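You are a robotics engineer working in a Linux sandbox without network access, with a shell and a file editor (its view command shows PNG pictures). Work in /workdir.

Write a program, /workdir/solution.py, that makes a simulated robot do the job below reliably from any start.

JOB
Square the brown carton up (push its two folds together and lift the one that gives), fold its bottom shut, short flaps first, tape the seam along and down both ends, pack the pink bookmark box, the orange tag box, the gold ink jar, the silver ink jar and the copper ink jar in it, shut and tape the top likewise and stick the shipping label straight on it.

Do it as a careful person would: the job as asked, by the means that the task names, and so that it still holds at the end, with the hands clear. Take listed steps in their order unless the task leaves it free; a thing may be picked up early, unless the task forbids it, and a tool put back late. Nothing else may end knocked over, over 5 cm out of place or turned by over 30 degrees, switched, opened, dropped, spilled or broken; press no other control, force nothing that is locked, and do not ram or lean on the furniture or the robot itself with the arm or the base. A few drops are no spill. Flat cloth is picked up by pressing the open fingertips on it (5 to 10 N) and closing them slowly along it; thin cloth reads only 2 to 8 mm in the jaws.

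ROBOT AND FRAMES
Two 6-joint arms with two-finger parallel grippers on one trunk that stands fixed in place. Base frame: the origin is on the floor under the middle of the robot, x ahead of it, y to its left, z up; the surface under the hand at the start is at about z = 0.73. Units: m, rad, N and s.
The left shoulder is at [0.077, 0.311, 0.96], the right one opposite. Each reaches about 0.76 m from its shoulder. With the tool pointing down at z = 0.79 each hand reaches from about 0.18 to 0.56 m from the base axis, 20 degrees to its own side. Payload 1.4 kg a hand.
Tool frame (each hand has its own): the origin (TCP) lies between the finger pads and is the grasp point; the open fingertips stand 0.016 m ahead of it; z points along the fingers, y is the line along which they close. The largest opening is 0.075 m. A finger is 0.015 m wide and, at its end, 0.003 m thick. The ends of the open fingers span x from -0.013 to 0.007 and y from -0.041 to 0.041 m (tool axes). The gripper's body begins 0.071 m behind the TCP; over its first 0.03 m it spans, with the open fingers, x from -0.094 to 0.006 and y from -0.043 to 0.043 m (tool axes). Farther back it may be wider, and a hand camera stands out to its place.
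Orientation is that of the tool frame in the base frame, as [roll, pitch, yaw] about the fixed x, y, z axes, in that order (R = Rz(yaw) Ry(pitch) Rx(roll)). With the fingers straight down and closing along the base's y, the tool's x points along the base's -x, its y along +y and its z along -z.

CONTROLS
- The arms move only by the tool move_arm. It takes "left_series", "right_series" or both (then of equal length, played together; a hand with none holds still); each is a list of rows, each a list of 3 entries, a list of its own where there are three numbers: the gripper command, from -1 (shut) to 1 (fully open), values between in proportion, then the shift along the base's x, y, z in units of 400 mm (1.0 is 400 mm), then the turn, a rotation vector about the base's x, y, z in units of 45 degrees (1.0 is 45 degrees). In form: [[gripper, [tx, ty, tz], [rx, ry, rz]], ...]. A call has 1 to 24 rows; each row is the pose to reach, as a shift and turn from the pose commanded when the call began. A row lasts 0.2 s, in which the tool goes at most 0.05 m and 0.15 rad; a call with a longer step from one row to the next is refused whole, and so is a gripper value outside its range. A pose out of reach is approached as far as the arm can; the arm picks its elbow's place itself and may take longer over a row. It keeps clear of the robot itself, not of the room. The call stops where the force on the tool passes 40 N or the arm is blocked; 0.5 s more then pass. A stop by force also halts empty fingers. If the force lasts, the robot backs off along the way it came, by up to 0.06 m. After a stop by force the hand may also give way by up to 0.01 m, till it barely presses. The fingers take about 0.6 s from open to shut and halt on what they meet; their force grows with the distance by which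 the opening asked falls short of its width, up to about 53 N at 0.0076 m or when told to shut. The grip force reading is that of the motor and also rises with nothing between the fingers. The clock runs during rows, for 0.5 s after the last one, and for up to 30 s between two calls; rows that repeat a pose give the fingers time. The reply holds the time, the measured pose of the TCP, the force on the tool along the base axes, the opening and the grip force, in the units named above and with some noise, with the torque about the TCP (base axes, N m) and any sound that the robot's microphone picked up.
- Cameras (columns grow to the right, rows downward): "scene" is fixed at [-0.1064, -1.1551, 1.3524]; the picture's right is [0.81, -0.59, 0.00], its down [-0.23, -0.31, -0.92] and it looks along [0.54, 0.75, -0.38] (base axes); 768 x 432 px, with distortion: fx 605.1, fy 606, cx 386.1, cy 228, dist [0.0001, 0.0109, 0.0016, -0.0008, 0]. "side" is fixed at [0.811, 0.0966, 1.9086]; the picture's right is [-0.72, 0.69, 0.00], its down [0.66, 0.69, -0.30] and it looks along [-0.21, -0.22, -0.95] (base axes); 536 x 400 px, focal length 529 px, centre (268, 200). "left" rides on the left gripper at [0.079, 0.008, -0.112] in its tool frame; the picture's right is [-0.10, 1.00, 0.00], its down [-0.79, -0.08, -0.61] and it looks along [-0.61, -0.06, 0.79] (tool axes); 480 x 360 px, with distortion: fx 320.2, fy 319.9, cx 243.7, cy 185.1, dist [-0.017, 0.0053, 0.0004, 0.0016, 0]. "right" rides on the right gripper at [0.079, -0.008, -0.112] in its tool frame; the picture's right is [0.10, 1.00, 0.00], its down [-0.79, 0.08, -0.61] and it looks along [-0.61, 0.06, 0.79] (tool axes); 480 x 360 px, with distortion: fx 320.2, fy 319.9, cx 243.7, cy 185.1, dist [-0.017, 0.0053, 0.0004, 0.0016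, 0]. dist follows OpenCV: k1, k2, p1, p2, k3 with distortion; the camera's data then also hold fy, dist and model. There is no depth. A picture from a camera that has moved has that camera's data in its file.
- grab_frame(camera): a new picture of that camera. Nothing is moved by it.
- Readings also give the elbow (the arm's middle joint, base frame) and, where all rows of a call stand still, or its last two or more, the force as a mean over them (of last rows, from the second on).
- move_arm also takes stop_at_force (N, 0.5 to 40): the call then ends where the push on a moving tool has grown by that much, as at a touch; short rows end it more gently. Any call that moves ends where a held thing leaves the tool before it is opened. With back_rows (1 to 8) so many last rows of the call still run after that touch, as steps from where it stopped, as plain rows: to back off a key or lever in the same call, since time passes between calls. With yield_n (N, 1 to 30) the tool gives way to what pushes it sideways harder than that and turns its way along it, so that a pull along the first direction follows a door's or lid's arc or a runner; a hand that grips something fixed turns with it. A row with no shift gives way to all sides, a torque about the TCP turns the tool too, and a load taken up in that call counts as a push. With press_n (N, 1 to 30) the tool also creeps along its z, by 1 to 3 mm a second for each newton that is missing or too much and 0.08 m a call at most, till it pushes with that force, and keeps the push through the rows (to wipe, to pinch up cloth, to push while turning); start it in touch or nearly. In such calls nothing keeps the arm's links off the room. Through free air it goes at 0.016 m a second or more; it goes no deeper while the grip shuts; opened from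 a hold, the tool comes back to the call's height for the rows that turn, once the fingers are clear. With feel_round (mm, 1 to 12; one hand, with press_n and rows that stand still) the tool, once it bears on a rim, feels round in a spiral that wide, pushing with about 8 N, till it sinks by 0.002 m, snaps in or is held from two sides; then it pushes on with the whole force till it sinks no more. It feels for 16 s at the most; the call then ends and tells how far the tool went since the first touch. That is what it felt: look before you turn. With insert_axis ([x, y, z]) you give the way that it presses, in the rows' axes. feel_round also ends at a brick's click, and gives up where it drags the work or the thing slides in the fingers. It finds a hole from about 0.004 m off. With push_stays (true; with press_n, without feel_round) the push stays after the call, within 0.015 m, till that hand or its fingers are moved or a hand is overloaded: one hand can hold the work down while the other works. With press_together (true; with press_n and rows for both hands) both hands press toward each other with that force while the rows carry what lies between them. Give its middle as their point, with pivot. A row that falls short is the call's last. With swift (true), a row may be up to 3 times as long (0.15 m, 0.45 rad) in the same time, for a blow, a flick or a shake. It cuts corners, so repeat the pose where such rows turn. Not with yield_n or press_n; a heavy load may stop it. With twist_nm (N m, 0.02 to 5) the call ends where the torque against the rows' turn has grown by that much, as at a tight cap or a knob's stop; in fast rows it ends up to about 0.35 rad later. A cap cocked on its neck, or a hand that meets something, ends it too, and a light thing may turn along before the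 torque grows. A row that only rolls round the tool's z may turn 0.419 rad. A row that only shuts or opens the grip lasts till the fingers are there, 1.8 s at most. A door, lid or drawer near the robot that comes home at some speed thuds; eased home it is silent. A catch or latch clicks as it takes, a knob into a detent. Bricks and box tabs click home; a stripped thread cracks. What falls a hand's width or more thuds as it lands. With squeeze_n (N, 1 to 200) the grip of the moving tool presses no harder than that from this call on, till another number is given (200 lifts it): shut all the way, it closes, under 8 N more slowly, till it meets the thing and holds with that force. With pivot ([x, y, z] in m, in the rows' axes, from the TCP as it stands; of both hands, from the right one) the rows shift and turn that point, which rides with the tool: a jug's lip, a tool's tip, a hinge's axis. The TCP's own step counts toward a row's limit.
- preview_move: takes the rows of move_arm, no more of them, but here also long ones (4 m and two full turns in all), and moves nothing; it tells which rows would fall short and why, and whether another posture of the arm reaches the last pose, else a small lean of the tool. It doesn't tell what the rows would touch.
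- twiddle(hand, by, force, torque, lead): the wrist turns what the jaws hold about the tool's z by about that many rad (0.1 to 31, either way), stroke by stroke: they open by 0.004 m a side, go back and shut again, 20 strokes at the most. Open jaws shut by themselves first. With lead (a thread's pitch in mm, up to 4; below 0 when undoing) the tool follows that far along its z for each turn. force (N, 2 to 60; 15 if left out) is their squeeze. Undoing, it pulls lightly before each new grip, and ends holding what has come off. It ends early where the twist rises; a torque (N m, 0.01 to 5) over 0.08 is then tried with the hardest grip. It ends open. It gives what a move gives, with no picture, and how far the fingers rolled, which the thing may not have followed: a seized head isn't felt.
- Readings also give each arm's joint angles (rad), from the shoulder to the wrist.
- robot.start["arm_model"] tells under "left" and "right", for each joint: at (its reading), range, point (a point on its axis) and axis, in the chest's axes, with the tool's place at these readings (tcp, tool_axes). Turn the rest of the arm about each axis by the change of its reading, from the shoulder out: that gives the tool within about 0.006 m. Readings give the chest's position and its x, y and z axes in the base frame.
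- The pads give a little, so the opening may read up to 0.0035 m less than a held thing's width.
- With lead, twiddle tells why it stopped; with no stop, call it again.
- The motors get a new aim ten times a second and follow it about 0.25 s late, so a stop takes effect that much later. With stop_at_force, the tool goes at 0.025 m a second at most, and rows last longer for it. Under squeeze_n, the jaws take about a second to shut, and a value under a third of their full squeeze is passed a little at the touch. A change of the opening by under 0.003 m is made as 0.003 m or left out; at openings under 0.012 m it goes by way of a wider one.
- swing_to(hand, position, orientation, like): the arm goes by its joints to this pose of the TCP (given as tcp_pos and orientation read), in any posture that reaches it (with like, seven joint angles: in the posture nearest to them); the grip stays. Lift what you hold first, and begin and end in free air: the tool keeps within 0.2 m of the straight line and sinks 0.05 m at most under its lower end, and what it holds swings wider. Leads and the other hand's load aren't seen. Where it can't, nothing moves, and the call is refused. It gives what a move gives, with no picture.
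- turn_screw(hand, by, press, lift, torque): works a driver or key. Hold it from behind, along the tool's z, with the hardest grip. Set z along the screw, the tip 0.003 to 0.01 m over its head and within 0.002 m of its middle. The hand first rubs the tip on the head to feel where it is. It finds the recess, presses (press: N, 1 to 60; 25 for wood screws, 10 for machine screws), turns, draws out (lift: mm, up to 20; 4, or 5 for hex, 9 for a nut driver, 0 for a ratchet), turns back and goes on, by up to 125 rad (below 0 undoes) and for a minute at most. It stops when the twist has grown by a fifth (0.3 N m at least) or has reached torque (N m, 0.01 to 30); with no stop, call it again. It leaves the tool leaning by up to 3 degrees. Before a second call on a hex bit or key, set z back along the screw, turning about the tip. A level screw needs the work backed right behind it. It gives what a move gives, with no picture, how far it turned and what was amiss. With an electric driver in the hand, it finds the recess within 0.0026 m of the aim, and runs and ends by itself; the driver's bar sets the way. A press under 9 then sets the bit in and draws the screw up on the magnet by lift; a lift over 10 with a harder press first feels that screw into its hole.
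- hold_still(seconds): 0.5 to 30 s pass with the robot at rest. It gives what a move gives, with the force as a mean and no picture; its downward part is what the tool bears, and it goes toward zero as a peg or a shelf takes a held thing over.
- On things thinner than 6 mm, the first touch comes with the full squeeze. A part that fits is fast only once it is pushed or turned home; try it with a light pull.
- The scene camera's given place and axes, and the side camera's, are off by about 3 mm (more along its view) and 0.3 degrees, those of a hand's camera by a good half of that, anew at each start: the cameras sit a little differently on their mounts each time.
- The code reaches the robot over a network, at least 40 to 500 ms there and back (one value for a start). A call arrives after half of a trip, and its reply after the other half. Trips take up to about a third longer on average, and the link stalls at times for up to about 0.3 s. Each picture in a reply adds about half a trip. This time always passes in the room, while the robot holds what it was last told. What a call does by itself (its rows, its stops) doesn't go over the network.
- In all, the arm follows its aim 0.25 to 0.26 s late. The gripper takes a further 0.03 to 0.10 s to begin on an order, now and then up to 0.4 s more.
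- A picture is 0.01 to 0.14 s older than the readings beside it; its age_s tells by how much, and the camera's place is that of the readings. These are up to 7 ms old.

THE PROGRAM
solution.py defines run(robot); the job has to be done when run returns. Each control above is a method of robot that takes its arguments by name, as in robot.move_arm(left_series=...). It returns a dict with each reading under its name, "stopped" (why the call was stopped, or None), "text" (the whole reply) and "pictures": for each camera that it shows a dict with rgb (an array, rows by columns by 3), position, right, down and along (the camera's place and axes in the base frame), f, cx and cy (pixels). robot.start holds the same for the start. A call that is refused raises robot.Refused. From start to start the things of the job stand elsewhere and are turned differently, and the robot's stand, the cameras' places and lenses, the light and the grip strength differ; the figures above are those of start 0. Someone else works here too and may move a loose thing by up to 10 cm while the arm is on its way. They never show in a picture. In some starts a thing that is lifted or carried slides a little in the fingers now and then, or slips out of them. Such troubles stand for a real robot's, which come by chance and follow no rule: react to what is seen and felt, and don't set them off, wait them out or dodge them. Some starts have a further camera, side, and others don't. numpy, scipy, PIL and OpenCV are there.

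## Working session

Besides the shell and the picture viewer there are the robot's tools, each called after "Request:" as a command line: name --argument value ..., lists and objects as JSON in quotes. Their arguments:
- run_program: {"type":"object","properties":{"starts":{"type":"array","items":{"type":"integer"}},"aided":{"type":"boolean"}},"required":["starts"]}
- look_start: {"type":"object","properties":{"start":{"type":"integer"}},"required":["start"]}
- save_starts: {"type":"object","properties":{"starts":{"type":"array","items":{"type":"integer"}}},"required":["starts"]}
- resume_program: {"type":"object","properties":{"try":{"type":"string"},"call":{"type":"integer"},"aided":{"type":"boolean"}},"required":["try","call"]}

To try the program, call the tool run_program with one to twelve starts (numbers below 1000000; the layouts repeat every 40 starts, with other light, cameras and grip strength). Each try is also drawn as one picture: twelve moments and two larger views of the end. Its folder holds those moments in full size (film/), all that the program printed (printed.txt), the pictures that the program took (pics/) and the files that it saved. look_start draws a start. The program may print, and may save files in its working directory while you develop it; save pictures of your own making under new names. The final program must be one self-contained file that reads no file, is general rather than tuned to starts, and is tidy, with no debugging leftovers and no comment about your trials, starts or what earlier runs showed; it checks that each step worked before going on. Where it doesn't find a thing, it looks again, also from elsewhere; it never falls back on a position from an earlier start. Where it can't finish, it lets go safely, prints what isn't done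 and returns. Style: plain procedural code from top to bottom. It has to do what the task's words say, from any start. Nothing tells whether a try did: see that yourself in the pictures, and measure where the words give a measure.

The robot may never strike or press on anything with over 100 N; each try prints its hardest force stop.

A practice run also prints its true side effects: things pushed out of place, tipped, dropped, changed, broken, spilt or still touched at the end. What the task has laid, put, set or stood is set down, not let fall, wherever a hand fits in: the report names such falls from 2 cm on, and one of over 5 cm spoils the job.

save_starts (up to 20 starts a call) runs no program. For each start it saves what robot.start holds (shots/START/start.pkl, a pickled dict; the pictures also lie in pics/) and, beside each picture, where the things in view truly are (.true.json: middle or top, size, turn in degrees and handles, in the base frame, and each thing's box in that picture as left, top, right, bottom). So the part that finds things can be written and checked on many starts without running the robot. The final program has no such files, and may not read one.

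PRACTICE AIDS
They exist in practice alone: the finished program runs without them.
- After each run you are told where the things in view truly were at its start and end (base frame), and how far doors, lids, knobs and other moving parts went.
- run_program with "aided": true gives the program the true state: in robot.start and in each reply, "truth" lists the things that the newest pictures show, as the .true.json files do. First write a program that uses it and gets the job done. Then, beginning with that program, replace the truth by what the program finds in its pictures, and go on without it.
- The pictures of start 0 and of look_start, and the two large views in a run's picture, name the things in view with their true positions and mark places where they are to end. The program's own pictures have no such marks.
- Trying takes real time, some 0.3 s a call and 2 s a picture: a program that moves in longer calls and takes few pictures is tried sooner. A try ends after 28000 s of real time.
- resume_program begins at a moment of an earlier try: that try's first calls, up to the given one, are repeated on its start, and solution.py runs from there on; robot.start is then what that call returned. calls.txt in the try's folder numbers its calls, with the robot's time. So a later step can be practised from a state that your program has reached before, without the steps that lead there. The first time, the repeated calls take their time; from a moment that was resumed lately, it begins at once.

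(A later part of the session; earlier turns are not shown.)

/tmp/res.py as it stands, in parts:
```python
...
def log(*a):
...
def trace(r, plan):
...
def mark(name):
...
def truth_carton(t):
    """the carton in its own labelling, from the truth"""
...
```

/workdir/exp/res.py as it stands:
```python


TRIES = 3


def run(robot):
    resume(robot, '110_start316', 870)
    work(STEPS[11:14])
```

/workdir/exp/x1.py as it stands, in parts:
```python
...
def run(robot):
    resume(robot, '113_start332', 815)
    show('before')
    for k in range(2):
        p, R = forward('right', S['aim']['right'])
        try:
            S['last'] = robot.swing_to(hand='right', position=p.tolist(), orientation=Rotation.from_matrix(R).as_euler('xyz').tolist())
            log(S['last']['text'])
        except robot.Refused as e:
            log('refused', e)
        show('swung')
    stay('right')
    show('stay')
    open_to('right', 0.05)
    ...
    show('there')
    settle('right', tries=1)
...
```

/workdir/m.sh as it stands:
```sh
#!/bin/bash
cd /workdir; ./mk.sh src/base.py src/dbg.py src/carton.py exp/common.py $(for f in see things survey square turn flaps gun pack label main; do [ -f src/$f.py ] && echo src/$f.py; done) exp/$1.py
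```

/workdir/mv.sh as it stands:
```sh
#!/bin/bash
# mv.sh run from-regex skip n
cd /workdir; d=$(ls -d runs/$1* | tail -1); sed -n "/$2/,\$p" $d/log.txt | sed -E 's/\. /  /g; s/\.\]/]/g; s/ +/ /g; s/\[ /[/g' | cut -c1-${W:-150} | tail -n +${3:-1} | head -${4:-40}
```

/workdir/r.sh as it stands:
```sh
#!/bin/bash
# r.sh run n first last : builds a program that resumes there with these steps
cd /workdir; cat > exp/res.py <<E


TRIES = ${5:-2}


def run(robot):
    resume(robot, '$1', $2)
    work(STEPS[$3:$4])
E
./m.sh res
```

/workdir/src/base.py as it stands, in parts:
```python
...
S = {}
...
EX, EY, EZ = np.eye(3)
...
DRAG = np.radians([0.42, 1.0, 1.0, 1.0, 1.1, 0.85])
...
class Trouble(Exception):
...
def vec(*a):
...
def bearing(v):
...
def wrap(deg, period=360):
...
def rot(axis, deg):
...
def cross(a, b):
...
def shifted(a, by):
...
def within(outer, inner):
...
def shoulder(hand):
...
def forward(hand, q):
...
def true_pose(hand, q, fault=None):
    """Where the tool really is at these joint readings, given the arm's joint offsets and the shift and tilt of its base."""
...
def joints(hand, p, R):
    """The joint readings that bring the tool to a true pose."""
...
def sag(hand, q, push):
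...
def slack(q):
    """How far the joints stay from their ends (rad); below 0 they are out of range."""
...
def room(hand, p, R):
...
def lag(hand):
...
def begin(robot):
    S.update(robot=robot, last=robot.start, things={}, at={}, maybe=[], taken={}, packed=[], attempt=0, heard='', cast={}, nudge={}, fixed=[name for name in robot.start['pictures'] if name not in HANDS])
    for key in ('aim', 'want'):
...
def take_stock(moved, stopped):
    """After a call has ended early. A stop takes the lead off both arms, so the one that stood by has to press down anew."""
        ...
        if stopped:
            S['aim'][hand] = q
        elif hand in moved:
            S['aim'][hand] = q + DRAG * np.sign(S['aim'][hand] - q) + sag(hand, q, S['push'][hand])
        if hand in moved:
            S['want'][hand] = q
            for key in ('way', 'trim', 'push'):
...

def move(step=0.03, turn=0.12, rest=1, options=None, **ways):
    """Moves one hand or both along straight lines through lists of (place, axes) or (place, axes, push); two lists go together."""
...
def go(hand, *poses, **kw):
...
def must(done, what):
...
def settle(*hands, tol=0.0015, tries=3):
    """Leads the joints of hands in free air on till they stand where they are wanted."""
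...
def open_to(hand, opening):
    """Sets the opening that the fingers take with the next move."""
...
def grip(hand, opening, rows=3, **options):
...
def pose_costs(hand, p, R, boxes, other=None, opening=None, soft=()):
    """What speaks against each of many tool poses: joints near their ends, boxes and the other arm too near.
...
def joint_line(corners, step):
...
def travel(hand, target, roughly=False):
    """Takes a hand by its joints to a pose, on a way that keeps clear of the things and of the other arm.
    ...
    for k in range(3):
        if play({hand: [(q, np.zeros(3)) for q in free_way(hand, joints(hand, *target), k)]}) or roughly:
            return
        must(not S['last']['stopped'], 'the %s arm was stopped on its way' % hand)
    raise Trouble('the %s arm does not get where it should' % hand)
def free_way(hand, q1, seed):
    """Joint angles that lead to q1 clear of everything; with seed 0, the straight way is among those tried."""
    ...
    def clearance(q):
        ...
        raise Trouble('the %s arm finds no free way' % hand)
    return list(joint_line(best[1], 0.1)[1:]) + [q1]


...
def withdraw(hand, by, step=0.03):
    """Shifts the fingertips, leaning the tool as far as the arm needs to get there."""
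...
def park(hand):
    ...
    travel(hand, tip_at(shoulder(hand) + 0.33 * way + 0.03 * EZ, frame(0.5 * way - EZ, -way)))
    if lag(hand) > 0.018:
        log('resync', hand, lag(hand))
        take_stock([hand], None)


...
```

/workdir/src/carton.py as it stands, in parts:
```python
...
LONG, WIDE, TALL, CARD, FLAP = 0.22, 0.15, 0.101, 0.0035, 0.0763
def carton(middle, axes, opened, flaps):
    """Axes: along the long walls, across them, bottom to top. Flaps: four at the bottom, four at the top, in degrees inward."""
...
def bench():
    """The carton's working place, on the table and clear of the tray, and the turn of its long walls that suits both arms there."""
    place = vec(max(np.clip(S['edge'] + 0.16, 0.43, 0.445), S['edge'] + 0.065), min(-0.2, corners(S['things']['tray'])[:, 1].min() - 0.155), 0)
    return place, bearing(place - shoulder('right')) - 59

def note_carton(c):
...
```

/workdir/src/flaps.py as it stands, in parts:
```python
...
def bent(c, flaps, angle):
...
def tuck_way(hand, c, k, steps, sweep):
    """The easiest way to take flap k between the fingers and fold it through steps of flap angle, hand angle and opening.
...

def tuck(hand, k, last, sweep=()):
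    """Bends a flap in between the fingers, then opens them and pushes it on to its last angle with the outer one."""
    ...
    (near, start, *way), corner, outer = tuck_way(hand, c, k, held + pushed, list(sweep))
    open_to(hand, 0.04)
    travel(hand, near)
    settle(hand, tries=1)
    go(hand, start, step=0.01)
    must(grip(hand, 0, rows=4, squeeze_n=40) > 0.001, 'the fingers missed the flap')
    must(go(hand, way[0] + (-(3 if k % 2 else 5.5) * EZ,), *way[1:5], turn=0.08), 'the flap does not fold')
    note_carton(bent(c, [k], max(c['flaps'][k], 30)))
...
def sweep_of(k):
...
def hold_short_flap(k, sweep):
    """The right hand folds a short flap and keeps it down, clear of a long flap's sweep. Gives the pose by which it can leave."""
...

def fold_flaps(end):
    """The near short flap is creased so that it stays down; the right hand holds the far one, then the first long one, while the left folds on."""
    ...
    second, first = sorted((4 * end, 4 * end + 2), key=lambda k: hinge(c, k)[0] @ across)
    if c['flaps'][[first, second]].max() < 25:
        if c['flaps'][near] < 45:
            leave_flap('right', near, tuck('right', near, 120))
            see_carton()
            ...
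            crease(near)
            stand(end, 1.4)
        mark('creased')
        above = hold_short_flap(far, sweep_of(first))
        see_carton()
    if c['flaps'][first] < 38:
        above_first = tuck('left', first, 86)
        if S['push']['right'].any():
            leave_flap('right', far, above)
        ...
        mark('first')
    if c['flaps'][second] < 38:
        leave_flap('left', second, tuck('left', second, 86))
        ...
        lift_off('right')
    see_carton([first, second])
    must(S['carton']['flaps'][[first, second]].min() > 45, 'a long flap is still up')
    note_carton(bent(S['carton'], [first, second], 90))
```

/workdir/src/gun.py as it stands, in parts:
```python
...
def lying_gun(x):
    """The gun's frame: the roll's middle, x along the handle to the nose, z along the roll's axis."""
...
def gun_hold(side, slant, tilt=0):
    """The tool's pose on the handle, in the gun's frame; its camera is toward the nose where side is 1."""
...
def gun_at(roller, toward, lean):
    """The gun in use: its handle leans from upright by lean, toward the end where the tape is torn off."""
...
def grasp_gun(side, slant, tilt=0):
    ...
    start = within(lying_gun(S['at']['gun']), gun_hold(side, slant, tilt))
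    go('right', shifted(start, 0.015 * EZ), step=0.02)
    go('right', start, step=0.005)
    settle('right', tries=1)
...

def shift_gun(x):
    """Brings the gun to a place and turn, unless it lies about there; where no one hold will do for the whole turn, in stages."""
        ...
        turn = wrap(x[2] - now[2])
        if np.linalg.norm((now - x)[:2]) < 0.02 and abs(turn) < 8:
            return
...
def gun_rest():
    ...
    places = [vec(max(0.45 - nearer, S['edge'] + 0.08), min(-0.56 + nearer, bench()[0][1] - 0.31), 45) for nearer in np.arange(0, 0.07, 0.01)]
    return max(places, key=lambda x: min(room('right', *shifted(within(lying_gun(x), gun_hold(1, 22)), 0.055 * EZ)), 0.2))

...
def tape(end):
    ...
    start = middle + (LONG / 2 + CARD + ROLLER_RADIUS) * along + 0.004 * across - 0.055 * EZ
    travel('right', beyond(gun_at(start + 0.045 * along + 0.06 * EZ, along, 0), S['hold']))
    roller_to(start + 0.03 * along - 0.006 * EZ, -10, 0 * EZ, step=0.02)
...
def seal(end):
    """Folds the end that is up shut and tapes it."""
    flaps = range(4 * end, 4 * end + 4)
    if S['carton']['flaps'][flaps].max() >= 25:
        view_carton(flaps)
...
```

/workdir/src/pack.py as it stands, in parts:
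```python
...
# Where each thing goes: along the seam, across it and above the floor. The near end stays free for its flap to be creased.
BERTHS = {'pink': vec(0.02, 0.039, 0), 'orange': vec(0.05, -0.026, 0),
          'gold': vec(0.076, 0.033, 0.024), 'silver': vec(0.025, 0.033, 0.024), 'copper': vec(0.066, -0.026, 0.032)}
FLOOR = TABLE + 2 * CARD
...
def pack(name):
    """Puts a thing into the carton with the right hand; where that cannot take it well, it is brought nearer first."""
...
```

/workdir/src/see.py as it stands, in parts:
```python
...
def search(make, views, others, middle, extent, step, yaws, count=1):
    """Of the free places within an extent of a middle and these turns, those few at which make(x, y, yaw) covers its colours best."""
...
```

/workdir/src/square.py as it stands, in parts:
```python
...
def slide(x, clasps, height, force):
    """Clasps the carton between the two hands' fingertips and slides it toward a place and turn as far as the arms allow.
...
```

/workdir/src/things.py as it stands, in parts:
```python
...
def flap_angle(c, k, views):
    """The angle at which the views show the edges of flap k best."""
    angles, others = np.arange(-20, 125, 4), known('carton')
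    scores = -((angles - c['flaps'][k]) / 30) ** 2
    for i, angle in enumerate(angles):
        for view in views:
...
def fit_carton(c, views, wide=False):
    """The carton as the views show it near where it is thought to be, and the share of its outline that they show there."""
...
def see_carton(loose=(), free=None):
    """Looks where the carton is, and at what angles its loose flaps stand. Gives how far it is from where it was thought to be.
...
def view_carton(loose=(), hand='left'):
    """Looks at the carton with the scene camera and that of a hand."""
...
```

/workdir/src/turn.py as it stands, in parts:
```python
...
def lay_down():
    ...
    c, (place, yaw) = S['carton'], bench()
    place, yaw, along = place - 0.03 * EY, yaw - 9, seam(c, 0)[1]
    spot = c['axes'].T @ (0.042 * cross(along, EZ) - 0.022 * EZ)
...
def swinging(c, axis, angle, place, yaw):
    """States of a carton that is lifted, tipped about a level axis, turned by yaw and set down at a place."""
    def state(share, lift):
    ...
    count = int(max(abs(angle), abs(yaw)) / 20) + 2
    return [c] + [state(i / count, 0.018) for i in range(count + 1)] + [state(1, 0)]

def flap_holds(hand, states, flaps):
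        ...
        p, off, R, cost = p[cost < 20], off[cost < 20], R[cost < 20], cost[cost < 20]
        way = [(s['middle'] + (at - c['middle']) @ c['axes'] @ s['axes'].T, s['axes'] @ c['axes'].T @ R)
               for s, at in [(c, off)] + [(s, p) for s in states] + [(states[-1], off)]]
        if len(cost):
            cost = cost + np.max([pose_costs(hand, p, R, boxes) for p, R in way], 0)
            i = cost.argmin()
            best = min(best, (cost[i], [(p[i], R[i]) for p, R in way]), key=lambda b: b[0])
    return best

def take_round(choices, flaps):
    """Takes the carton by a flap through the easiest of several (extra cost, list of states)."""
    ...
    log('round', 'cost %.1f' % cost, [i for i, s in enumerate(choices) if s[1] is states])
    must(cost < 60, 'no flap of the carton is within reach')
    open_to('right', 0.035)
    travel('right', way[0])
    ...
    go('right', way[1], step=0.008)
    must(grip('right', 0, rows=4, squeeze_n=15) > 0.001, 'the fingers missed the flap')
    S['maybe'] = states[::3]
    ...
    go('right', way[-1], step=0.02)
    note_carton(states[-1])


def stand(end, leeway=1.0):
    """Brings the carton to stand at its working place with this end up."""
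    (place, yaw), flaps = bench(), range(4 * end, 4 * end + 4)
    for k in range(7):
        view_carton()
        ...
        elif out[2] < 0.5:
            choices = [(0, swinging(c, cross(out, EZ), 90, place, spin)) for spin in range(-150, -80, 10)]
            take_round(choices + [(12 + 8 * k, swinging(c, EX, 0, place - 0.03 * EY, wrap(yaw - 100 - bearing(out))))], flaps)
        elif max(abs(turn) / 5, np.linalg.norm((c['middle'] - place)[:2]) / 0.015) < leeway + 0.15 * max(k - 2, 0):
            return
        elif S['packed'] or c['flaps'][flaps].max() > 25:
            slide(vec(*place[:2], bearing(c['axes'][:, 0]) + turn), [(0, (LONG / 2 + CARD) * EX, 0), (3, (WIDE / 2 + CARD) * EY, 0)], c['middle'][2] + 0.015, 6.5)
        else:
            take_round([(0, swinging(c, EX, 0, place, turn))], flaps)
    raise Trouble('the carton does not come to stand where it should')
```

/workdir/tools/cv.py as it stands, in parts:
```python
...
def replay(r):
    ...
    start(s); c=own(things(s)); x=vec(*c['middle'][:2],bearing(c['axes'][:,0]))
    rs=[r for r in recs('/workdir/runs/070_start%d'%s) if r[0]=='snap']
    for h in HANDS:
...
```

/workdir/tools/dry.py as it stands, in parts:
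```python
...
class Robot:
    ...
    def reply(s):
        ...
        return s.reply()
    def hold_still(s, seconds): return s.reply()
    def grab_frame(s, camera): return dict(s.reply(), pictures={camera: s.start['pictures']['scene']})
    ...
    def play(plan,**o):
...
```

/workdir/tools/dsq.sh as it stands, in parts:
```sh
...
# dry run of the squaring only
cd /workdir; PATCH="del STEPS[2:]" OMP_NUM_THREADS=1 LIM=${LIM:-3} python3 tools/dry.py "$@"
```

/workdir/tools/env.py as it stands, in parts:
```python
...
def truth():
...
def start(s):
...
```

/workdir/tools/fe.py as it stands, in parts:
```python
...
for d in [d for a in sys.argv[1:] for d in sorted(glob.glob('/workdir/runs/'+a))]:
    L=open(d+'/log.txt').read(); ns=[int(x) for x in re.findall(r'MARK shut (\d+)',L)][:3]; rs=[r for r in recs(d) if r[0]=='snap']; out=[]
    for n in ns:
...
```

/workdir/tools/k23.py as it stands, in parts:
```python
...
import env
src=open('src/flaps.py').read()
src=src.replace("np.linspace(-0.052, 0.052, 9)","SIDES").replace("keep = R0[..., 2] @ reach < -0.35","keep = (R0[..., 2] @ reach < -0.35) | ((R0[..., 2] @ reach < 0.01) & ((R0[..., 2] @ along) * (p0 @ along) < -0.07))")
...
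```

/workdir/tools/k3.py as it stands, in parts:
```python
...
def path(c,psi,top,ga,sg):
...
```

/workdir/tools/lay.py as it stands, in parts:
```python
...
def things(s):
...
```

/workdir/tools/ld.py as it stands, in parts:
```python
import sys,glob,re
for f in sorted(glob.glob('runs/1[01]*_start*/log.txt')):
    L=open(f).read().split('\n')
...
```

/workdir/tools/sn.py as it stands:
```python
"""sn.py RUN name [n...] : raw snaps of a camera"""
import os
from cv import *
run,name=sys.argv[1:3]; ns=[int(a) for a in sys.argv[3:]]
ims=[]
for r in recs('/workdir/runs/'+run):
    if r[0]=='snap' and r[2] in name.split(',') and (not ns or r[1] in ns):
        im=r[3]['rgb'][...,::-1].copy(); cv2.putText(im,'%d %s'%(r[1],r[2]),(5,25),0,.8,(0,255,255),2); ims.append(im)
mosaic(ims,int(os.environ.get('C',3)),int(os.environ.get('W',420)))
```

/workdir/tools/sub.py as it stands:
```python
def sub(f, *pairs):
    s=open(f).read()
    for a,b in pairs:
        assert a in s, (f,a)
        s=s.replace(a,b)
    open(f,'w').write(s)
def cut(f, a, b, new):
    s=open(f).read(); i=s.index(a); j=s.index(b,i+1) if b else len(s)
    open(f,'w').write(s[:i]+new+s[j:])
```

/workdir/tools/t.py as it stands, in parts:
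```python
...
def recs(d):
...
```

```bash
cd /workdir && python3 - <<'E'
exec(open('tools/sub.py').read())
sub('src/base.py',
("taken={}, packed=[],", "taken={}, packed=[], astray=set(),"),
("""            S['aim'][hand] = q
        elif hand in moved:
            S['aim'][hand] = q + DRAG * np.sign(S['aim'][hand] - q) + sag(hand, q, S['push'][hand])
""","""            S['aim'][hand] = q
        elif hand in moved:
            S['aim'][hand] = q + DRAG * np.sign(S['aim'][hand] - q) + sag(hand, q, S['push'][hand])
            S['astray'].add(hand)
"""),
("""def move(step=0.03,""","""def anchor(hand):
    \"\"\"Gives a hand in free air its aim outright, since rows only shift the aim and it is not known exactly once a row has fallen short.\"\"\"
    p, R = forward(hand, S['aim'][hand])
    try:
        S['last'] = S['robot'].swing_to(hand=hand, position=p.tolist(), orientation=Rotation.from_matrix(R).as_euler('xyz').tolist(),
                                        like=S['last'][hand + '_joint angles'])
    except S['robot'].Refused as why:
        log('anchor refused', why)
        return
    log('anchor', hand)
    trace(S['last'], [hand])
    S['astray'].discard(hand)
    if S['last']['stopped']:
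        take_stock([hand], S['last']['stopped'])


def move(step=0.03,"""),
("""        if play({hand: [(q, np.zeros(3)) for q in free_way(hand, joints(hand, *target), k)]}) or roughly:
            return
""","""        arrived = play({hand: [(q, np.zeros(3)) for q in free_way(hand, joints(hand, *target), k)]})
        if arrived and hand not in S['taken'] and (hand in S['astray'] or lag(hand) > 0.018):
            anchor(hand)
        if arrived or roughly:
            return
"""),
("""    if lag(hand) > 0.018:
        log('resync', hand, lag(hand))
        take_stock([hand], None)
""",""),
("""    return list(joint_line(best[1], 0.1)[1:]) + [q1]
""","""    q = joint_line(best[1], 0.1)
    if hand in S['taken']:
        # What is carried is kept low, so that it does not fall far if it slips.
        (p, R), i = true_pose(hand, q), np.arange(len(q))
        lower = joints(hand, p - np.arange(0, 0.2, 0.01)[:, None, None] * EZ, R)
        depth = ((clearance(lower[1:]) > 0.035) & (slack(lower[1:]) > 0.15)).cumprod(0).sum(0) * (i > 0) * (i < i[-1])
        q = lower[(depth + 3 * np.abs(i - i[:, None])).min(1), i]
    return list(q[1:]) + [q1]
"""))
sub('src/carton.py',("shoulder('right')) - 59","shoulder('right')) - 62"))
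sub('src/pack.py',("'orange': vec(0.05, -0.026, 0)","'orange': vec(0.042, -0.026, 0)"),("'copper': vec(0.066,","'copper': vec(0.062,"))
sub('src/things.py',("    scores = -((angles - c['flaps'][k]) / 30) ** 2\n","    scores = -np.minimum(((angles - c['flaps'][k]) / 30) ** 2, 3)\n"))
sub('src/turn.py',
("yaw - 9, seam","yaw - 6, seam"),
("[state(i / count, 0.018) for","[state(i / count, 0 if S['packed'] else 0.018) for"),
("""        way = [(s['middle'] + (at - c['middle']) @ c['axes'] @ s['axes'].T, s['axes'] @ c['axes'].T @ R)
               for s, at in [(c, off)] + [(s, p) for s in states] + [(states[-1], off)]]
        if len(cost):
            cost = cost + np.max([pose_costs(hand, p, R, boxes) for p, R in way], 0)
            i = cost.argmin()
            best = min(best, (cost[i], [(p[i], R[i]) for p, R in way]), key=lambda b: b[0])
""","""        for lean in (0, 6, 12) if len(cost) else ():
            way = [(s['middle'] + (at - c['middle']) @ c['axes'] @ s['axes'].T,
                    rot(cross(s['middle'] - shoulder(hand), EZ), lean * (abs(s['axes'][2, 2]) - abs(c['axes'][2, 2]))) @ s['axes'] @ c['axes'].T @ R)
                   for s, at in [(c, off)] + [(s, p) for s in states] + [(states[-1], off)]]
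            total = cost + (lean / 4) ** 2 + np.max([pose_costs(hand, p, R, boxes) for p, R in way], 0)
            i = total.argmin()
            best = min(best, (total[i], [(p[i], R[i]) for p, R in way]), key=lambda b: b[0])
"""),
("""cost and tool poses, the first and last off the flap.\"\"\"""","""cost and tool poses, the first and last off the flap.
    The flap's hinge gives enough for the hand to lean a little as the carton comes upright.\"\"\""""),
("""    \"\"\"Takes the carton by a flap through the easiest of several (extra cost, list of states).\"\"\"""",
 """    \"\"\"Takes the carton by a flap through the easiest of several (extra cost, list of states). Tells whether any was within reach.\"\"\""""),
("""    must(cost < 60, 'no flap of the carton is within reach')
""","""    if cost > 60:
        return False
"""),
("rows=4, squeeze_n=15) > 0.001","rows=4, squeeze_n=50 if S['packed'] else 15) > 0.001"),
("""    note_carton(states[-1])


def stand""","""    note_carton(states[-1])
    return True


def stand"""),
("""            take_round(choices + [(12 + 8 * k, swinging(c, EX, 0, place - 0.03 * EY, wrap(yaw - 100 - bearing(out))))], flaps)
""","""            choices.append((12 + 8 * k, swinging(c, EX, 0, place - 0.03 * EY, wrap(yaw - 97 - bearing(out)))))
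            must(take_round(choices, flaps), 'no flap of the carton is within reach')
"""),
("range(-150, -80, 10)","range(-153, -80, 10)"),
("""        elif S['packed'] or c['flaps'][flaps].max() > 25:
""","""        elif k % 3 == 2 or not take_round([(0, swinging(c, EX, 0, place, turn))], [j for j in flaps if c['flaps'][j] < 25]):
"""),
("""        else:
            take_round([(0, swinging(c, EX, 0, place, turn))], flaps)
""",""))
sub('src/flaps.py',
("""def tuck(hand, k, last, sweep=()):""","""def take_flap(hand, near, start):
    open_to(hand, 0.04)
    travel(hand, near)
    settle(hand, tries=1)
    go(hand, start, step=0.01)
    must(grip(hand, 0, rows=4, squeeze_n=40) > 0.001, 'the fingers missed the flap')


def splay(k):
    \"\"\"Bends a long flap that leans inward out again, as it is in the way of the short ones.\"\"\"
    c = S['carton']
    near, start, *way = tuck_way('left', c, k, [(a, a, CARD) for a in np.r_[np.linspace(c['flaps'][k], -22, 4), -3]], [])[0]
    take_flap('left', near, start)
    go('left', *way[:-1], turn=0.08, rest=4)
    go('left', way[-1], turn=0.08)
    grip('left', 0.04)
    withdraw('left', 0.05 * EZ)
    note_carton(bent(c, [k], 0))
    view_carton([k])


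def tuck(hand, k, last, sweep=()):"""),
("""    open_to(hand, 0.04)
    travel(hand, near)
    settle(hand, tries=1)
    go(hand, start, step=0.01)
    must(grip(hand, 0, rows=4, squeeze_n=40) > 0.001, 'the fingers missed the flap')
    must(go(hand, way[0]""","""    take_flap(hand, near, start)
    must(go(hand, way[0]"""),
("""    if c['flaps'][[first, second]].max() < 25:
        if c['flaps'][near] < 45:
""","""    if c['flaps'][[first, second]].max() < 25 or c['flaps'][[near, far]].min() < 25:
        clear_way(first, second)
        if c['flaps'][near] < 45:
"""),
("""            stand(end, 1.4)
        mark('creased')
        above = hold_short_flap(far, sweep_of(first))
        see_carton()
    if c['flaps'][first] < 38:
""","""            stand(end, 1.4)
            clear_way(first, second)
        mark('creased')
        above = hold_short_flap(far, sweep_of(first))
        must(see_carton() < 0.035, 'the carton was dragged along')
    if S['carton']['flaps'][first] < 38:
"""),
("    if c['flaps'][second] < 38:","    if S['carton']['flaps'][second] < 38:"),
("""    see_carton([first, second])
    must(S['carton']['flaps'][[first, second]].min() > 45, 'a long flap is still up')
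    note_carton(bent(S['carton'], [first, second], 90))""","""    see_carton([first, second, far])
    must(S['carton']['flaps'][[first, second, far]].min() > 45, 'a flap is still up')
    note_carton(bent(S['carton'], [first, second, far], 90))"""),
("""def fold_flaps(end):""","""def clear_way(*long_flaps):
    for k in long_flaps[::-1]:
        if S['carton']['flaps'][k] > 4.5:
            splay(k)


def fold_flaps(end):"""))
sub('src/gun.py',
("""    go('right', shifted(start, 0.015 * EZ), step=0.02)
    go('right', start""","""    must(room('right', *shifted(start, 0.055 * EZ)) > 0.05, 'the tape gun is out of reach')
    go('right', shifted(start, 0.015 * EZ), step=0.02)
    go('right', start"""),
("""        if np.linalg.norm((now - x)[:2]) < 0.02 and abs(turn) < 8:""","""        if np.linalg.norm((now - x)[:2]) < 0.02 and abs(turn) < 8 and (taping_room(now) > 0.1 or x is S['home']):"""),
("""def shift_gun(x):""","""def taping_room(x):
    \"\"\"How far the joints stay from their ends when the gun is lifted from a place with the hold for taping.\"\"\"
    return room('right', *shifted(within(lying_gun(x), gun_hold(1, 22)), 0.055 * EZ))


def shift_gun(x):"""),
("""key=lambda x: min(room('right', *shifted(within(lying_gun(x), gun_hold(1, 22)), 0.055 * EZ)), 0.2))""","""key=lambda x: min(taping_room(x), 0.3))"""),
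("gun_at(start + 0.045 * along + 0.06 * EZ, along, 0)","gun_at(start + 0.05 * along + 0.005 * EZ, along, -5)"))
sub('tools/dry.py',("    def hold_still(","    def swing_to(s, **k): return s.reply()\n    def hold_still("))
E
python3 -c "
import pickle; s=pickle.load(open('/workdir/shots/4/start.pkl','rb')); print([k for k in s], s['left_joint angles'] if 'left_joint angles' in s else None)"
./m.sh full; (OMP_NUM_THREADS=1 LIM=6 python3 tools/dry.py 13 4 > /tmp/d1 2>&1 &  OMP_NUM_THREADS=1 LIM=6 python3 tools/dry.py 29 5 > /tmp/d2 2>&1; wait); cat /tmp/d1 /tmp/d2
```

```text
['stopped', 'text', 't', 'left_tcp_pos', 'left_orientation', 'left_wrist_force', 'left_torque', 'left_gripper_width', 'left_finger_force', 'left_joint angles', 'left_elbow', 'right_tcp_pos', 'right_orientation', 'right_wrist_force', 'right_torque', 'right_gripper_width', 'right_finger_force', 'right_joint angles', 'right_elbow', 'chest position', 'chest axes', 'pictures', 'arm_model'] [-0.538, 0.093, 0.0, 1.749, 1.307, 1.583, -0.529]
13 559c 1151s 26s tu1:36 clri:9 sl:8 paor:18 |   
 4 594c 1218s 27s clri:7 sl:9 paor:16 |   
29 564c 1125s 23s bele:6 sl:19 paor:13 la:8 |   
 5 594c 1225s 26s tu3:6 clri:8 sl:10 rerp:6 paor:17 |   
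```

```bash
cd /workdir && python3 - <<'E'
exec(open('tools/sub.py').read())
sub('src/turn.py',
("    (place, yaw), flaps = bench(), range(4 * end, 4 * end + 4)\n    for k in range(7):","    (place, yaw), flaps, shifts = bench(), range(4 * end, 4 * end + 4), 0\n    for k in range(7):"),
("""        elif k % 3 == 2 or not take_round([(0, swinging(c, EX, 0, place, turn))], [j for j in flaps if c['flaps'][j] < 25]):
            slide(vec(*place[:2], bearing(c['axes'][:, 0]) + turn), [(0, (LONG / 2 + CARD) * EX, 0), (3, (WIDE / 2 + CARD) * EY, 0)], c['middle'][2] + 0.015, 6.5)
""","""        else:
            shifts += 1
            if shifts % 3 == 0 or not take_round([(0, swinging(c, EX, 0, place, turn))], [j for j in flaps if c['flaps'][j] < 25]):
                slide(vec(*place[:2], bearing(c['axes'][:, 0]) + turn), [(0, (LONG / 2 + CARD) * EX, 0), (3, (WIDE / 2 + CARD) * EY, 0)], c['middle'][2] + 0.015, 6.5)
"""))
E
cat tools/cv.py; cat > /tmp/a.py <<'E'
import sys; sys.path.insert(0,'tools')
from cv import *
import glob,re
def test(run,ns,loose):
    R=[r for r in recs('/workdir/runs/'+run) if r[0]=='snap' and r[1] in ns]
    views=[replay(r) for r in R]
    c=fit_carton(S['carton'],views)[0]; t=truth_carton(truth())
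    print(run,ns,[v['name'] for v in views],'before',c['flaps'][loose].round(),'meas',[flap_angle(c,k,views) for k in loose],'true',t['flaps'][loose].round())
test('113_start332',(720,721),[4,5,6,7]); test('113_start332',(834,835),[4,5,6,7]); test('113_start332',(816,817),[4,5,6,7]); test('113_start322',(304,305),[0,1,2,3])
for d in sorted(glob.glob('runs/113_start*')):
    L=open(d+'/log.txt').read().split('\n'); done=0
    for i,l in enumerate(L):
        if l.startswith('MARK shut') and done<2:
            m=[x for x in L[:i] if 'see #' in x][-1]; n=int(re.search(r'#(\d+)',m).group(1)); e=4*('90. 90. 90. 90.' in m and '783' in m); done+=1
            test(d[5:],(n-1,n),[e+1,e+3])
E
python3 /tmp/a.py
```

```text
import sys; sys.path.insert(0,'/workdir/tools')
from env import *
import env
def replay(r):
    S.update(r[7]); S['last']=r[4]; S['cast']=dict((k,list(v)) for k,v in S['cast'].items()); return picture(r[2],r[3])
K=np.r_[[57.3]*6,[1000]*3,57.3,57.3]
if __name__=='__main__':
  out={}
  for s in (37,0,25,33,29,12):
    start(s); c=own(things(s)); x=vec(*c['middle'][:2],bearing(c['axes'][:,0]))
    rs=[r for r in recs('/workdir/runs/070_start%d'%s) if r[0]=='snap']
    for h in HANDS:
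        vs=[];fs=[]
        for r in rs:
            if r[2]==h:
                v=replay(r); f,v['pose'],kn=sight_carton(v,x,11); fs.append(f)
                if f>.6: v['known']=kn; vs.append({k:v[k] for k in ('q','mount','pose','known','name')}); vs[-1]['aim']=S['aim'][h]
        out[s,h]=vs; print(s,h,np.round(fs,2))
  pickle.dump(out,open('/workdir/v/cv.pkl','wb'))
113_start332 (720, 721) ['scene', 'left'] before [ 0. 88. 11. 98.] meas [np.int64(60), np.int64(68), np.int64(0), np.int64(40)] true [ 1. 92.  9. -1.]
113_start332 (834, 835) ['scene', 'left'] before [90. 90. 90. 90.] meas [np.int64(56), np.int64(32), np.int64(56), np.int64(-8)] true [ 53.  92.  52. -10.]
113_start332 (816, 817) ['scene', 'right'] before [90. 90. 90. 90.] meas [np.int64(88), np.int64(96), np.int64(92), np.int64(-12)] true [90. 92. 88. -9.]
113_start322 (304, 305) ['scene', 'left'] before [90. 90. 90. 90.] meas [np.int64(56), np.int64(56), np.int64(52), np.int64(124)] true [53. 89. 52. 93.]
113_start320 (279, 280) ['scene', 'right'] before [90. 90.] meas [np.int64(100), np.int64(88)] true [90. 93.]
113_start320 (345, 346) ['scene', 'left'] before [90. 90.] meas [np.int64(84), np.int64(84)] true [90. 93.]
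113_start321 (351, 352) ['scene', 'right'] before [90. 90.] meas [np.int64(92), np.int64(72)] true [90. 92.]
113_start321 (431, 432) ['scene', 'right'] before [90. 90.] meas [np.int64(124), np.int64(64)] true [90. 92.]
113_start322 (283, 284) ['scene', 'right'] before [90. 90.] meas [np.int64(88), np.int64(96)] true [90. 94.]
113_start324 (269, 270) ['scene', 'right'] before [90. 90.] meas [np.int64(104), np.int64(104)] true [90. 94.]
113_start324 (365, 366) ['scene'] before [90. 90.] meas [np.int64(92), np.int64(96)] true [90. 94.]
113_start325 (270, 271) ['scene', 'right'] before [90. 90.] meas [np.int64(88), np.int64(84)] true [90. 92.]
113_start325 (334, 335) ['scene', 'left'] before [90. 90.] meas [np.int64(108), np.int64(88)] true [90. 92.]
113_start326 (280, 281) ['scene', 'right'] before [90. 90.] meas [np.int64(88), np.int64(96)] true [90. 92.]
113_start327 (250, 251) ['scene', 'right'] before [90. 90.] meas [np.int64(88), np.int64(96)] true [90. 95.]
113_start327 (316, 317) ['scene', 'left'] before [90. 90.] meas [np.int64(92), np.int64(92)] true [90. 95.]
113_start329 (286, 287) ['scene', 'right'] before [90. 90.] meas [np.int64(88), np.int64(88)] true [90. 92.]
113_start329 (401, 402) ['scene', 'right'] before [90. 90.] meas [np.int64(88), np.int64(96)] true [90. 92.]
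113_start331 (395, 396) ['scene', 'right'] before [90. 90.] meas [np.int64(88), np.int64(100)] true [90. 93.]
113_start331 (459, 460) ['scene', 'left'] before [90. 90.] meas [np.int64(84), np.int64(92)] true [90. 93.]
113_start332 (276, 277) ['scene', 'right'] before [90. 90.] meas [np.int64(96), np.int64(88)] true [90. 93.]
113_start332 (342, 343) ['scene', 'left'] before [90. 90.] meas [np.int64(80), np.int64(84)] true [90. 93.]
113_start334 (291, 292) ['scene', 'right'] before [90. 90.] meas [np.int64(88), np.int64(84)] true [90. 92.]
113_start334 (355, 356) ['scene', 'left'] before [90. 90.] meas [np.int64(88), np.int64(80)] true [90. 92.]
```

```bash
cd /workdir && python3 - <<'E'
exec(open('tools/sub.py').read())
sub('src/base.py',("or lag(hand) > 0.018):","or lag(hand) > 0.014):"))
sub('src/gun.py',("""    flaps = range(4 * end, 4 * end + 4)
    if S['carton']""","""    flaps = 4 * end + np.array([0, 2, 1, 3])
    if S['carton']"""))
E
./r.sh 113_start332 718 10 11 2
```

```text
(no output)
```

Request:
resume_program --try "113_start332" --call 718 --aided true

```text
start 332: the program ran to its end; ended at 2076 s after 309 calls; force stops 0; side effects: none; picture: runs/115_start332/film.png
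truly, at the start (base frame, m): brown carton middle [0.498, -0.062, 0.732], turned -77.0 degrees; pink bookmark box middle [0.433, 0.177, 0.746], turned -86.0 degrees; brown carton inside top [0.454, -0.072, 0.808], turned -77.0 degrees; orange tag box middle [0.518, 0.182, 0.75], turned -86.0 degrees; gold ink jar middle [0.592, 0.251, 0.754], turned -86.0 degrees; silver ink jar middle [0.596, 0.188, 0.754], turned -86.0 degrees; copper ink jar middle [0.6, 0.124, 0.754], turned -86.0 degrees; shipping label middle [0.707, 0.145, 0.805], turned -105.0 degrees; brown carton left bottom flap middle [0.407, -0.047, 0.738], turned to 0.0 degrees (shut 90.0, open 0.0); brown carton front bottom flap middle [0.411, -0.082, 0.732], turned to 0.0 degrees (shut 90.0, open 0.0); brown carton back bottom flap middle [0.445, -0.228, 0.741], turned to 0.0 degrees (shut 90.0, open 0.0); brown carton left wall middle [0.49, -0.028, 0.738], turned to 2.0 degrees (shut 90.0, open 0.0); brown carton right bottom flap middle [0.457, -0.262, 0.734], turned to -0.0 degrees (shut 90.0, open 0.0); brown carton back wall middle [0.532, -0.208, 0.741], turned to 178.0 degrees (shut 90.0, open 0.0); brown carton right wall middle [0.54, -0.243, 0.734], turned to 2.0 degrees (shut 90.0, open 0.0); brown carton left top flap middle [0.573, -0.009, 0.738], turned to 0.0 degrees (shut 90.0, open 0.0)
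truly, at the end (base frame, m): brown carton middle [0.509, -0.162, 0.782], turned -48.0 degrees; pink bookmark box middle [0.491, -0.202, 0.749], turned -49.0 degrees; brown carton inside top [0.452, -0.213, 0.738], turned -48.0 degrees; orange tag box middle [0.454, -0.258, 0.753], turned -54.0 degrees; gold ink jar middle [0.522, -0.241, 0.781], turned 149.0 degrees; silver ink jar middle [0.487, -0.206, 0.781], turned 123.0 degrees; copper ink jar middle [0.475, -0.276, 0.789], turned 129.0 degrees; shipping label middle [0.707, 0.145, 0.805], turned -105.0 degrees; brown carton back top flap middle [0.425, -0.241, 0.833], turned to 90.0 degrees (shut 90.0, open 0.0); brown carton back wall middle [0.396, -0.266, 0.782], turned to 91.2 degrees (shut 90.0, open 0.0); brown carton right top flap middle [0.501, -0.269, 0.829], turned to 89.9 degrees (shut 90.0, open 0.0); red tape gun middle [0.424, -0.6, 0.759], turned 45.0 degrees; brown carton right wall middle [0.527, -0.297, 0.782], turned to 88.8 degrees (shut 90.0, open 0.0); brown carton front top flap middle [0.481, -0.187, 0.833], turned to 90.2 degrees (shut 90.0, open 0.0); brown carton left top flap middle [0.404, -0.158, 0.828], turned to 92.0 degrees (shut 90.0, open 0.0); order tray middle [0.513, 0.182, 0.735], turned -86.0 degrees
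truly, parts that move: brown carton left bottom flap turns from 90 (shut) to 0 (open) degrees: 0 at the start, -1.3 to 94.1 on the way, 89.7 at the end; brown carton front bottom flap turns from 90 (shut) to 0 (open) degrees: 0 at the start, 0 to 90.3 on the way, 90 at the end; brown carton back bottom flap turns from 90 (shut) to 0 (open) degrees: 0 at the start, -2.5 to 90.2 on the way, 90 at the end; brown carton left wall turns from 90 (shut) to 0 (open) degrees: 2 at the start, 2 to 135 on the way, 88.8 at the end; brown carton right bottom flap turns from 90 (shut) to 0 (open) degrees: -0 at the start, -3.3 to 172 on the way, 89.7 at the end; brown carton back wall turns from 90 (shut) to 0 (open) degrees: 178 at the start, 45 to 178 on the way, 91.2 at the end; brown carton right wall turns from 90 (shut) to 0 (open) degrees: 2 at the start, 2 to 135 on the way, 88.8 at the end; brown carton left top flap turns from 90 (shut) to 0 (open) degrees: 0 at the start, -1.7 to 172 on the way, 92 at the end
While shutting and taping the top: the tape does not run down both ends.
While shutting and taping the top: the tape does not run down both ends.
Not done: shutting and taping the top.
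```

```bash
cd /workdir && W=170 ./mv.sh 115 'STEP' 1 500 | grep  "see #\|^tuck\|TROUB\|^slide\|^round\|MARK\|STEP\|stopped\|^bear\|shift\|anchor\|tape" | sed 's/90 90 90 90/../g' | cut -c1-160 | head -45; python3 tools/tr.py 115_start332 726 765 | cut -c1-75 | sed 's/90 90 90 90//; s/rx.*//'
```

```text
STEP shutting and taping the top 718 1477.5
 see #721 0 ['sc', 'le'] found 0.67 [383 -146 783] yaw 135 open 90 [.. -1 92 10 -1] ERR [1 6 1] rot [-0 -0 -0] open 1 flaps [.. 1 92 9 -1]
 see #725 0 ['sc', 'le'] found 0.73 [382 -146 783] yaw 135 open 90 [.. 0 92 10 -1] ERR [1 6 1] rot [-0 -0 -0] open 1 flaps [.. 1 92 9 -1]
round cost 0.0 [0]
 see #737 0 ['sc', 'le'] found 0.83 [437 -187 783] yaw 133 open 89 [.. 0 92 11 -1] ERR [1 7 1] rot [0 -0 -0] open 1 flaps [.. 1 92 9 -2]
tuck 6 cost 0.0 [0 0 0 0 0 0 0 0]
 see #749 0 ['sc', 'le'] found 0.83 [437 -186 783] yaw 133 open 89 [.. 0 92 -3 -2] ERR [2 9 1] rot [0 -0 0] open 0 flaps [.. 1 92 -3 -2]
MARK creased 751
tuck 7 cost 0.6 [0 0 0 0 0 0 0 1 0 0 0 0 0 0]
 see #765 0 ['sc'] found 0.72 [433 -186 783] yaw 133 open 90 [.. 2 92 -2 98] ERR [0 5 0] rot [-0 -0 0] open 1 flaps [.. 1 92 -3 93]
tuck 4 cost 0.8 [0 0 0 0 0 0 0 1 0 0 0 0 0]
 see #783 0 ['sc', 'ri'] found 0.82 [433 -187 783] yaw 133 open 90 [.. 86 90 -4 90] ERR [1 5 0] rot [-0 0 0] open 1 flaps [.. 87 95 -3 89]
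bear right cost 0.0
 see #790 0 ['sc'] found 0.77 [433 -187 783] yaw 133 open 90 [.. 90 90 -4 90] ERR [0 5 0] rot [-0 -0 0] open 1 flaps [.. 90 92 -3 90]
MARK first 791
tuck 6 cost 0.3 [0 0 0 0 0 0 0 0 0 0 0 0 0]
 see #813 0 ['sc'] found 0.75 [433 -186 783] yaw 133 open 90 [.. 90 90 45 90] ERR [1 5 0] rot [-0 -0 0] open 1 flaps [.. 90 92 44 90]
 see #825 0 ['sc', 'ri'] found 0.87 [433 -184 783] yaw 132 open 90 [.. 88 90 92 100] ERR [0 7 1] rot [-0 -0 0] open 1 flaps [.. 90 92 88 90]
MARK shut 826
bear left cost 1.4
MARK steady 864
 see #893 0 ['sc', 'le'] found 0.82 [437 -184 783] yaw 132 open 90 [.. ..] ERR [3 7 0] rot [-0 0 -0] open 1 flaps [.. 90 92 90 90]
 tape wall right [True, True]
 tape wall left [False, False]
TROUBLE 902 the tape does not run down both ends
STEP shutting and taping the top 908 1843.5
 see #911 0 ['sc', 'le'] found 0.84 [434 -184 783] yaw 132 open 89 [.. 88 84 88 92] ERR [1 7 1] rot [-0 -0 -0] open 1 flaps [.. 90 92 90 90]
 see #915 0 ['sc', 'le'] found 0.84 [434 -184 783] yaw 132 open 89 [.. 88 84 88 92] ERR [1 7 1] rot [-0 -0 -0] open 1 flaps [.. 90 92 90 90]
round cost inf [0]
slide cost 4.9 [0.4344 -0.1836 0.7828] 132 -> [0.445 -0.2 0.7828] 133 [0.445 -0.2 132.5603] [0.1135 0 0 ] 0
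 see #920 0 ['sc', 'le'] found 0.82 [432 -186 783] yaw 132 open 89 [.. 88 84 88 92] ERR [-1 5 1] rot [0 -0 0] open 0 flaps [.. 90 92 90 90]
 see #934 0 ['sc', 'le'] found 0.83 [446 -198 783] yaw 131 open 89 [.. 88 84 88 92] ERR [1 8 0] rot [-0 -0 0] open 0 flaps [.. 90 92 90 90]
 see #946 0 ['sc', 'ri'] found 0.79 [452 -209 783] yaw 132 open 89 [.. 80 90 100 120] ERR [0 5 1] rot [-0 0 1] open 0 flaps [.. 90 92 90 90]
MARK shut 947
bear left cost 1.8
MARK steady 983
 see #1012 0 ['sc', 'le'] found 0.84 [456 -206 783] yaw 131 open 89 [.. ..] ERR [4 8 1] rot [-0 0 -0] open 0 flaps [.. 90 92 90 90]
 tape wall right [True, True]
 tape wall left [True, False]
TROUBLE 1021 the tape does not run down both ends
726 mid [ 4 -4 -1] rot [0 0 0] open 89 flaps [ 1 92 9 -1]  
727 mid [ 4 -4 0] rot [0 0 0] open 89 flaps [ 1 92 9 -1]  
728 mid [ 4 -4 0] rot [0 0 0] open 89 flaps [ 1 92 9 -1]  
729 mid [ 4 -4 0] rot [0 0 0] open 89 flaps [ 1 92 9 -1]  
730 mid [ 4 -4 0] rot [0 0 0] open 89 flaps [ 1 92 9 0]  
731 mid [72 4 0] rot [ 0 0 -3] open 89 flaps [ 1 92 9 -2]  
732 mid [72 4 0] rot [ 0 0 -3] open 89 flaps [ 1 92 9 -2]  
733 mid [72 4 0] rot [ 0 0 -3] open 89 flaps [ 1 92 9 -2]  
734 mid [72 4 0] rot [ 0 0 -3] open 89 flaps [ 1 92 9 -2]  
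735 mid [-10 -3 -1] rot [0 0 0] open 89 flaps [ 1 92 9 -2]  
738 mid [ 5 -5 0] rot [0 0 0] open 89 flaps [ 1 92 9 -2]  
739 mid [ 5 -5 -1] rot [0 0 0] open 89 flaps [ 1 92 9 -2]  
740 mid [ 5 -5 -1] rot [0 0 0] open 89 flaps [ 1 92 9 -2]  
741 mid [ 5 -5 -1] rot [0 0 0] open 89 flaps [ 1 92 9 -2]  
742 mid [ 5 -5 -1] rot [0 0 0] open 89 flaps [ 1 92 11 -2]  
743 mid [ 5 -8 2] rot [2 0 0] open 89 flaps [  1 92 -18 -2]  
744 mid [ 4 -6 -1] rot [0 0 0] open 89 flaps [ 1 92 -4 -2]  
745 mid [ 5 -6 -1] rot [0 0 0] open 89 flaps [ 1 92 -3 -2]  
746 mid [ 5 -6 -1] rot [0 0 0] open 89 flaps [ 1 92 -3 -2]  
747 mid [ 4 -6 -1] rot [0 0 0] open 89 flaps [ 1 92 -3 -2]  
750 mid [ 5 -7 0] rot [0 0 0] open 89 flaps [ 1 92 -3 -2]  
751 mid [ 5 -7 0] rot [0 0 0] open 89 flaps [ 1 92 -3 -2]  
752 mid [ 5 -7 0] rot [0 0 0] open 89 flaps [ 1 92 -3 -2]  
753 mid [ 5 -7 0] rot [0 0 0] open 89 flaps [ 1 92 -3 -2]  
754 mid [ 5 -7 0] rot [0 0 0] open 89 flaps [ 1 92 -3 -2]  
755 mid [ 5 -7 0] rot [0 0 0] open 89 flaps [ 1 92 -3 0]  
756 mid [ 1 -7 0] rot [ 0 0 -1] open 89 flaps [ 1 92 -3 56]  
757 mid [ 1 -7 0] rot [ 0 0 -1] open 89 flaps [ 1 92 -3 60]  
758 mid [ 1 -7 0] rot [ 0 0 -1] open 89 flaps [ 1 92 -3 60]  
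759 mid [ 1 -7 0] rot [ 0 0 -1] open 89 flaps [ 1 92 -3 65]  
760 mid [ 1 -7 0] rot [ 0 0 -1] open 89 flaps [ 1 92 -3 75]  
761 mid [ 1 -7 0] rot [ 0 0 -1] open 89 flaps [ 1 92 -3 76]  
762 mid [ 1 -7 0] rot [ 0 0 -1] open 89 flaps [ 1 92 -3 85]  
763 mid [ 1 -7 0] rot [ 0 0 -1] open 89 flaps [ 1 92 -3 93]  
764 mid [ 1 -7 0] rot [ 0 0 -1] open 89 flaps [ 1 92 -3 93]  
```

```bash
cd /workdir && W=170 ./mv.sh 115 'MARK steady 864' 1 62 | grep -v "travel\|aim" | cut -c1-100 | grep "near\|heard\|edge\|off"; grep -n "snap" /dev/null; python3 - <<'E'
import sys; sys.path.insert(0,'tools')
from cv import *
print([(r[1],r[2]) for r in recs('/workdir/runs/115_start332') if r[0]=='snap' and r[1]>890 and (r[1]<903 or r[1]>1010)])
E
C=2 W=600 python3 tools/sn.py 115_start332 left 893 901 1012 1020
```

```text
 ! heard: rip
 off 143 [3 -7 -0]
 ! heard: rip
 off 173 [10 -9 -0]
 ! heard: rip
 off 198 [10 -7 -0]
 ! heard: rip
 edge -18 past -26 sunk -1 False
 edge -13 past -19 sunk -1 False
 edge -9 past -12 sunk -1 False
 edge -4 past -6 sunk -1 True
 edge 0 past 1 sunk -0 True
 edge 5 past 11 sunk 7 True
 edge 9 past 14 sunk 11 True
 ! heard: rip, snap
 near 0.009 [44 -24 28] F [-1 -1 -2]
 near 0.015 [49 -26 30] F [-0 1 -2]
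 near 0.025 [51 -28 38] F [0 0 -1]
 near 0.037 [55 -31 50] F [1 0 1]
 near 0.05 [63 -36 62] F [-0 0 3]
 ! heard: rip
 ! heard: rip
 ! heard: snap
heard ripripripripripripripriprip, snapripripsnap
[(892, 'scene'), (893, 'left'), (895, 'scene'), (898, 'right'), (901, 'left'), (1011, 'scene'), (1012, 'left'), (1014, 'scene'), (1017, 'right'), (1020, 'left')]
```

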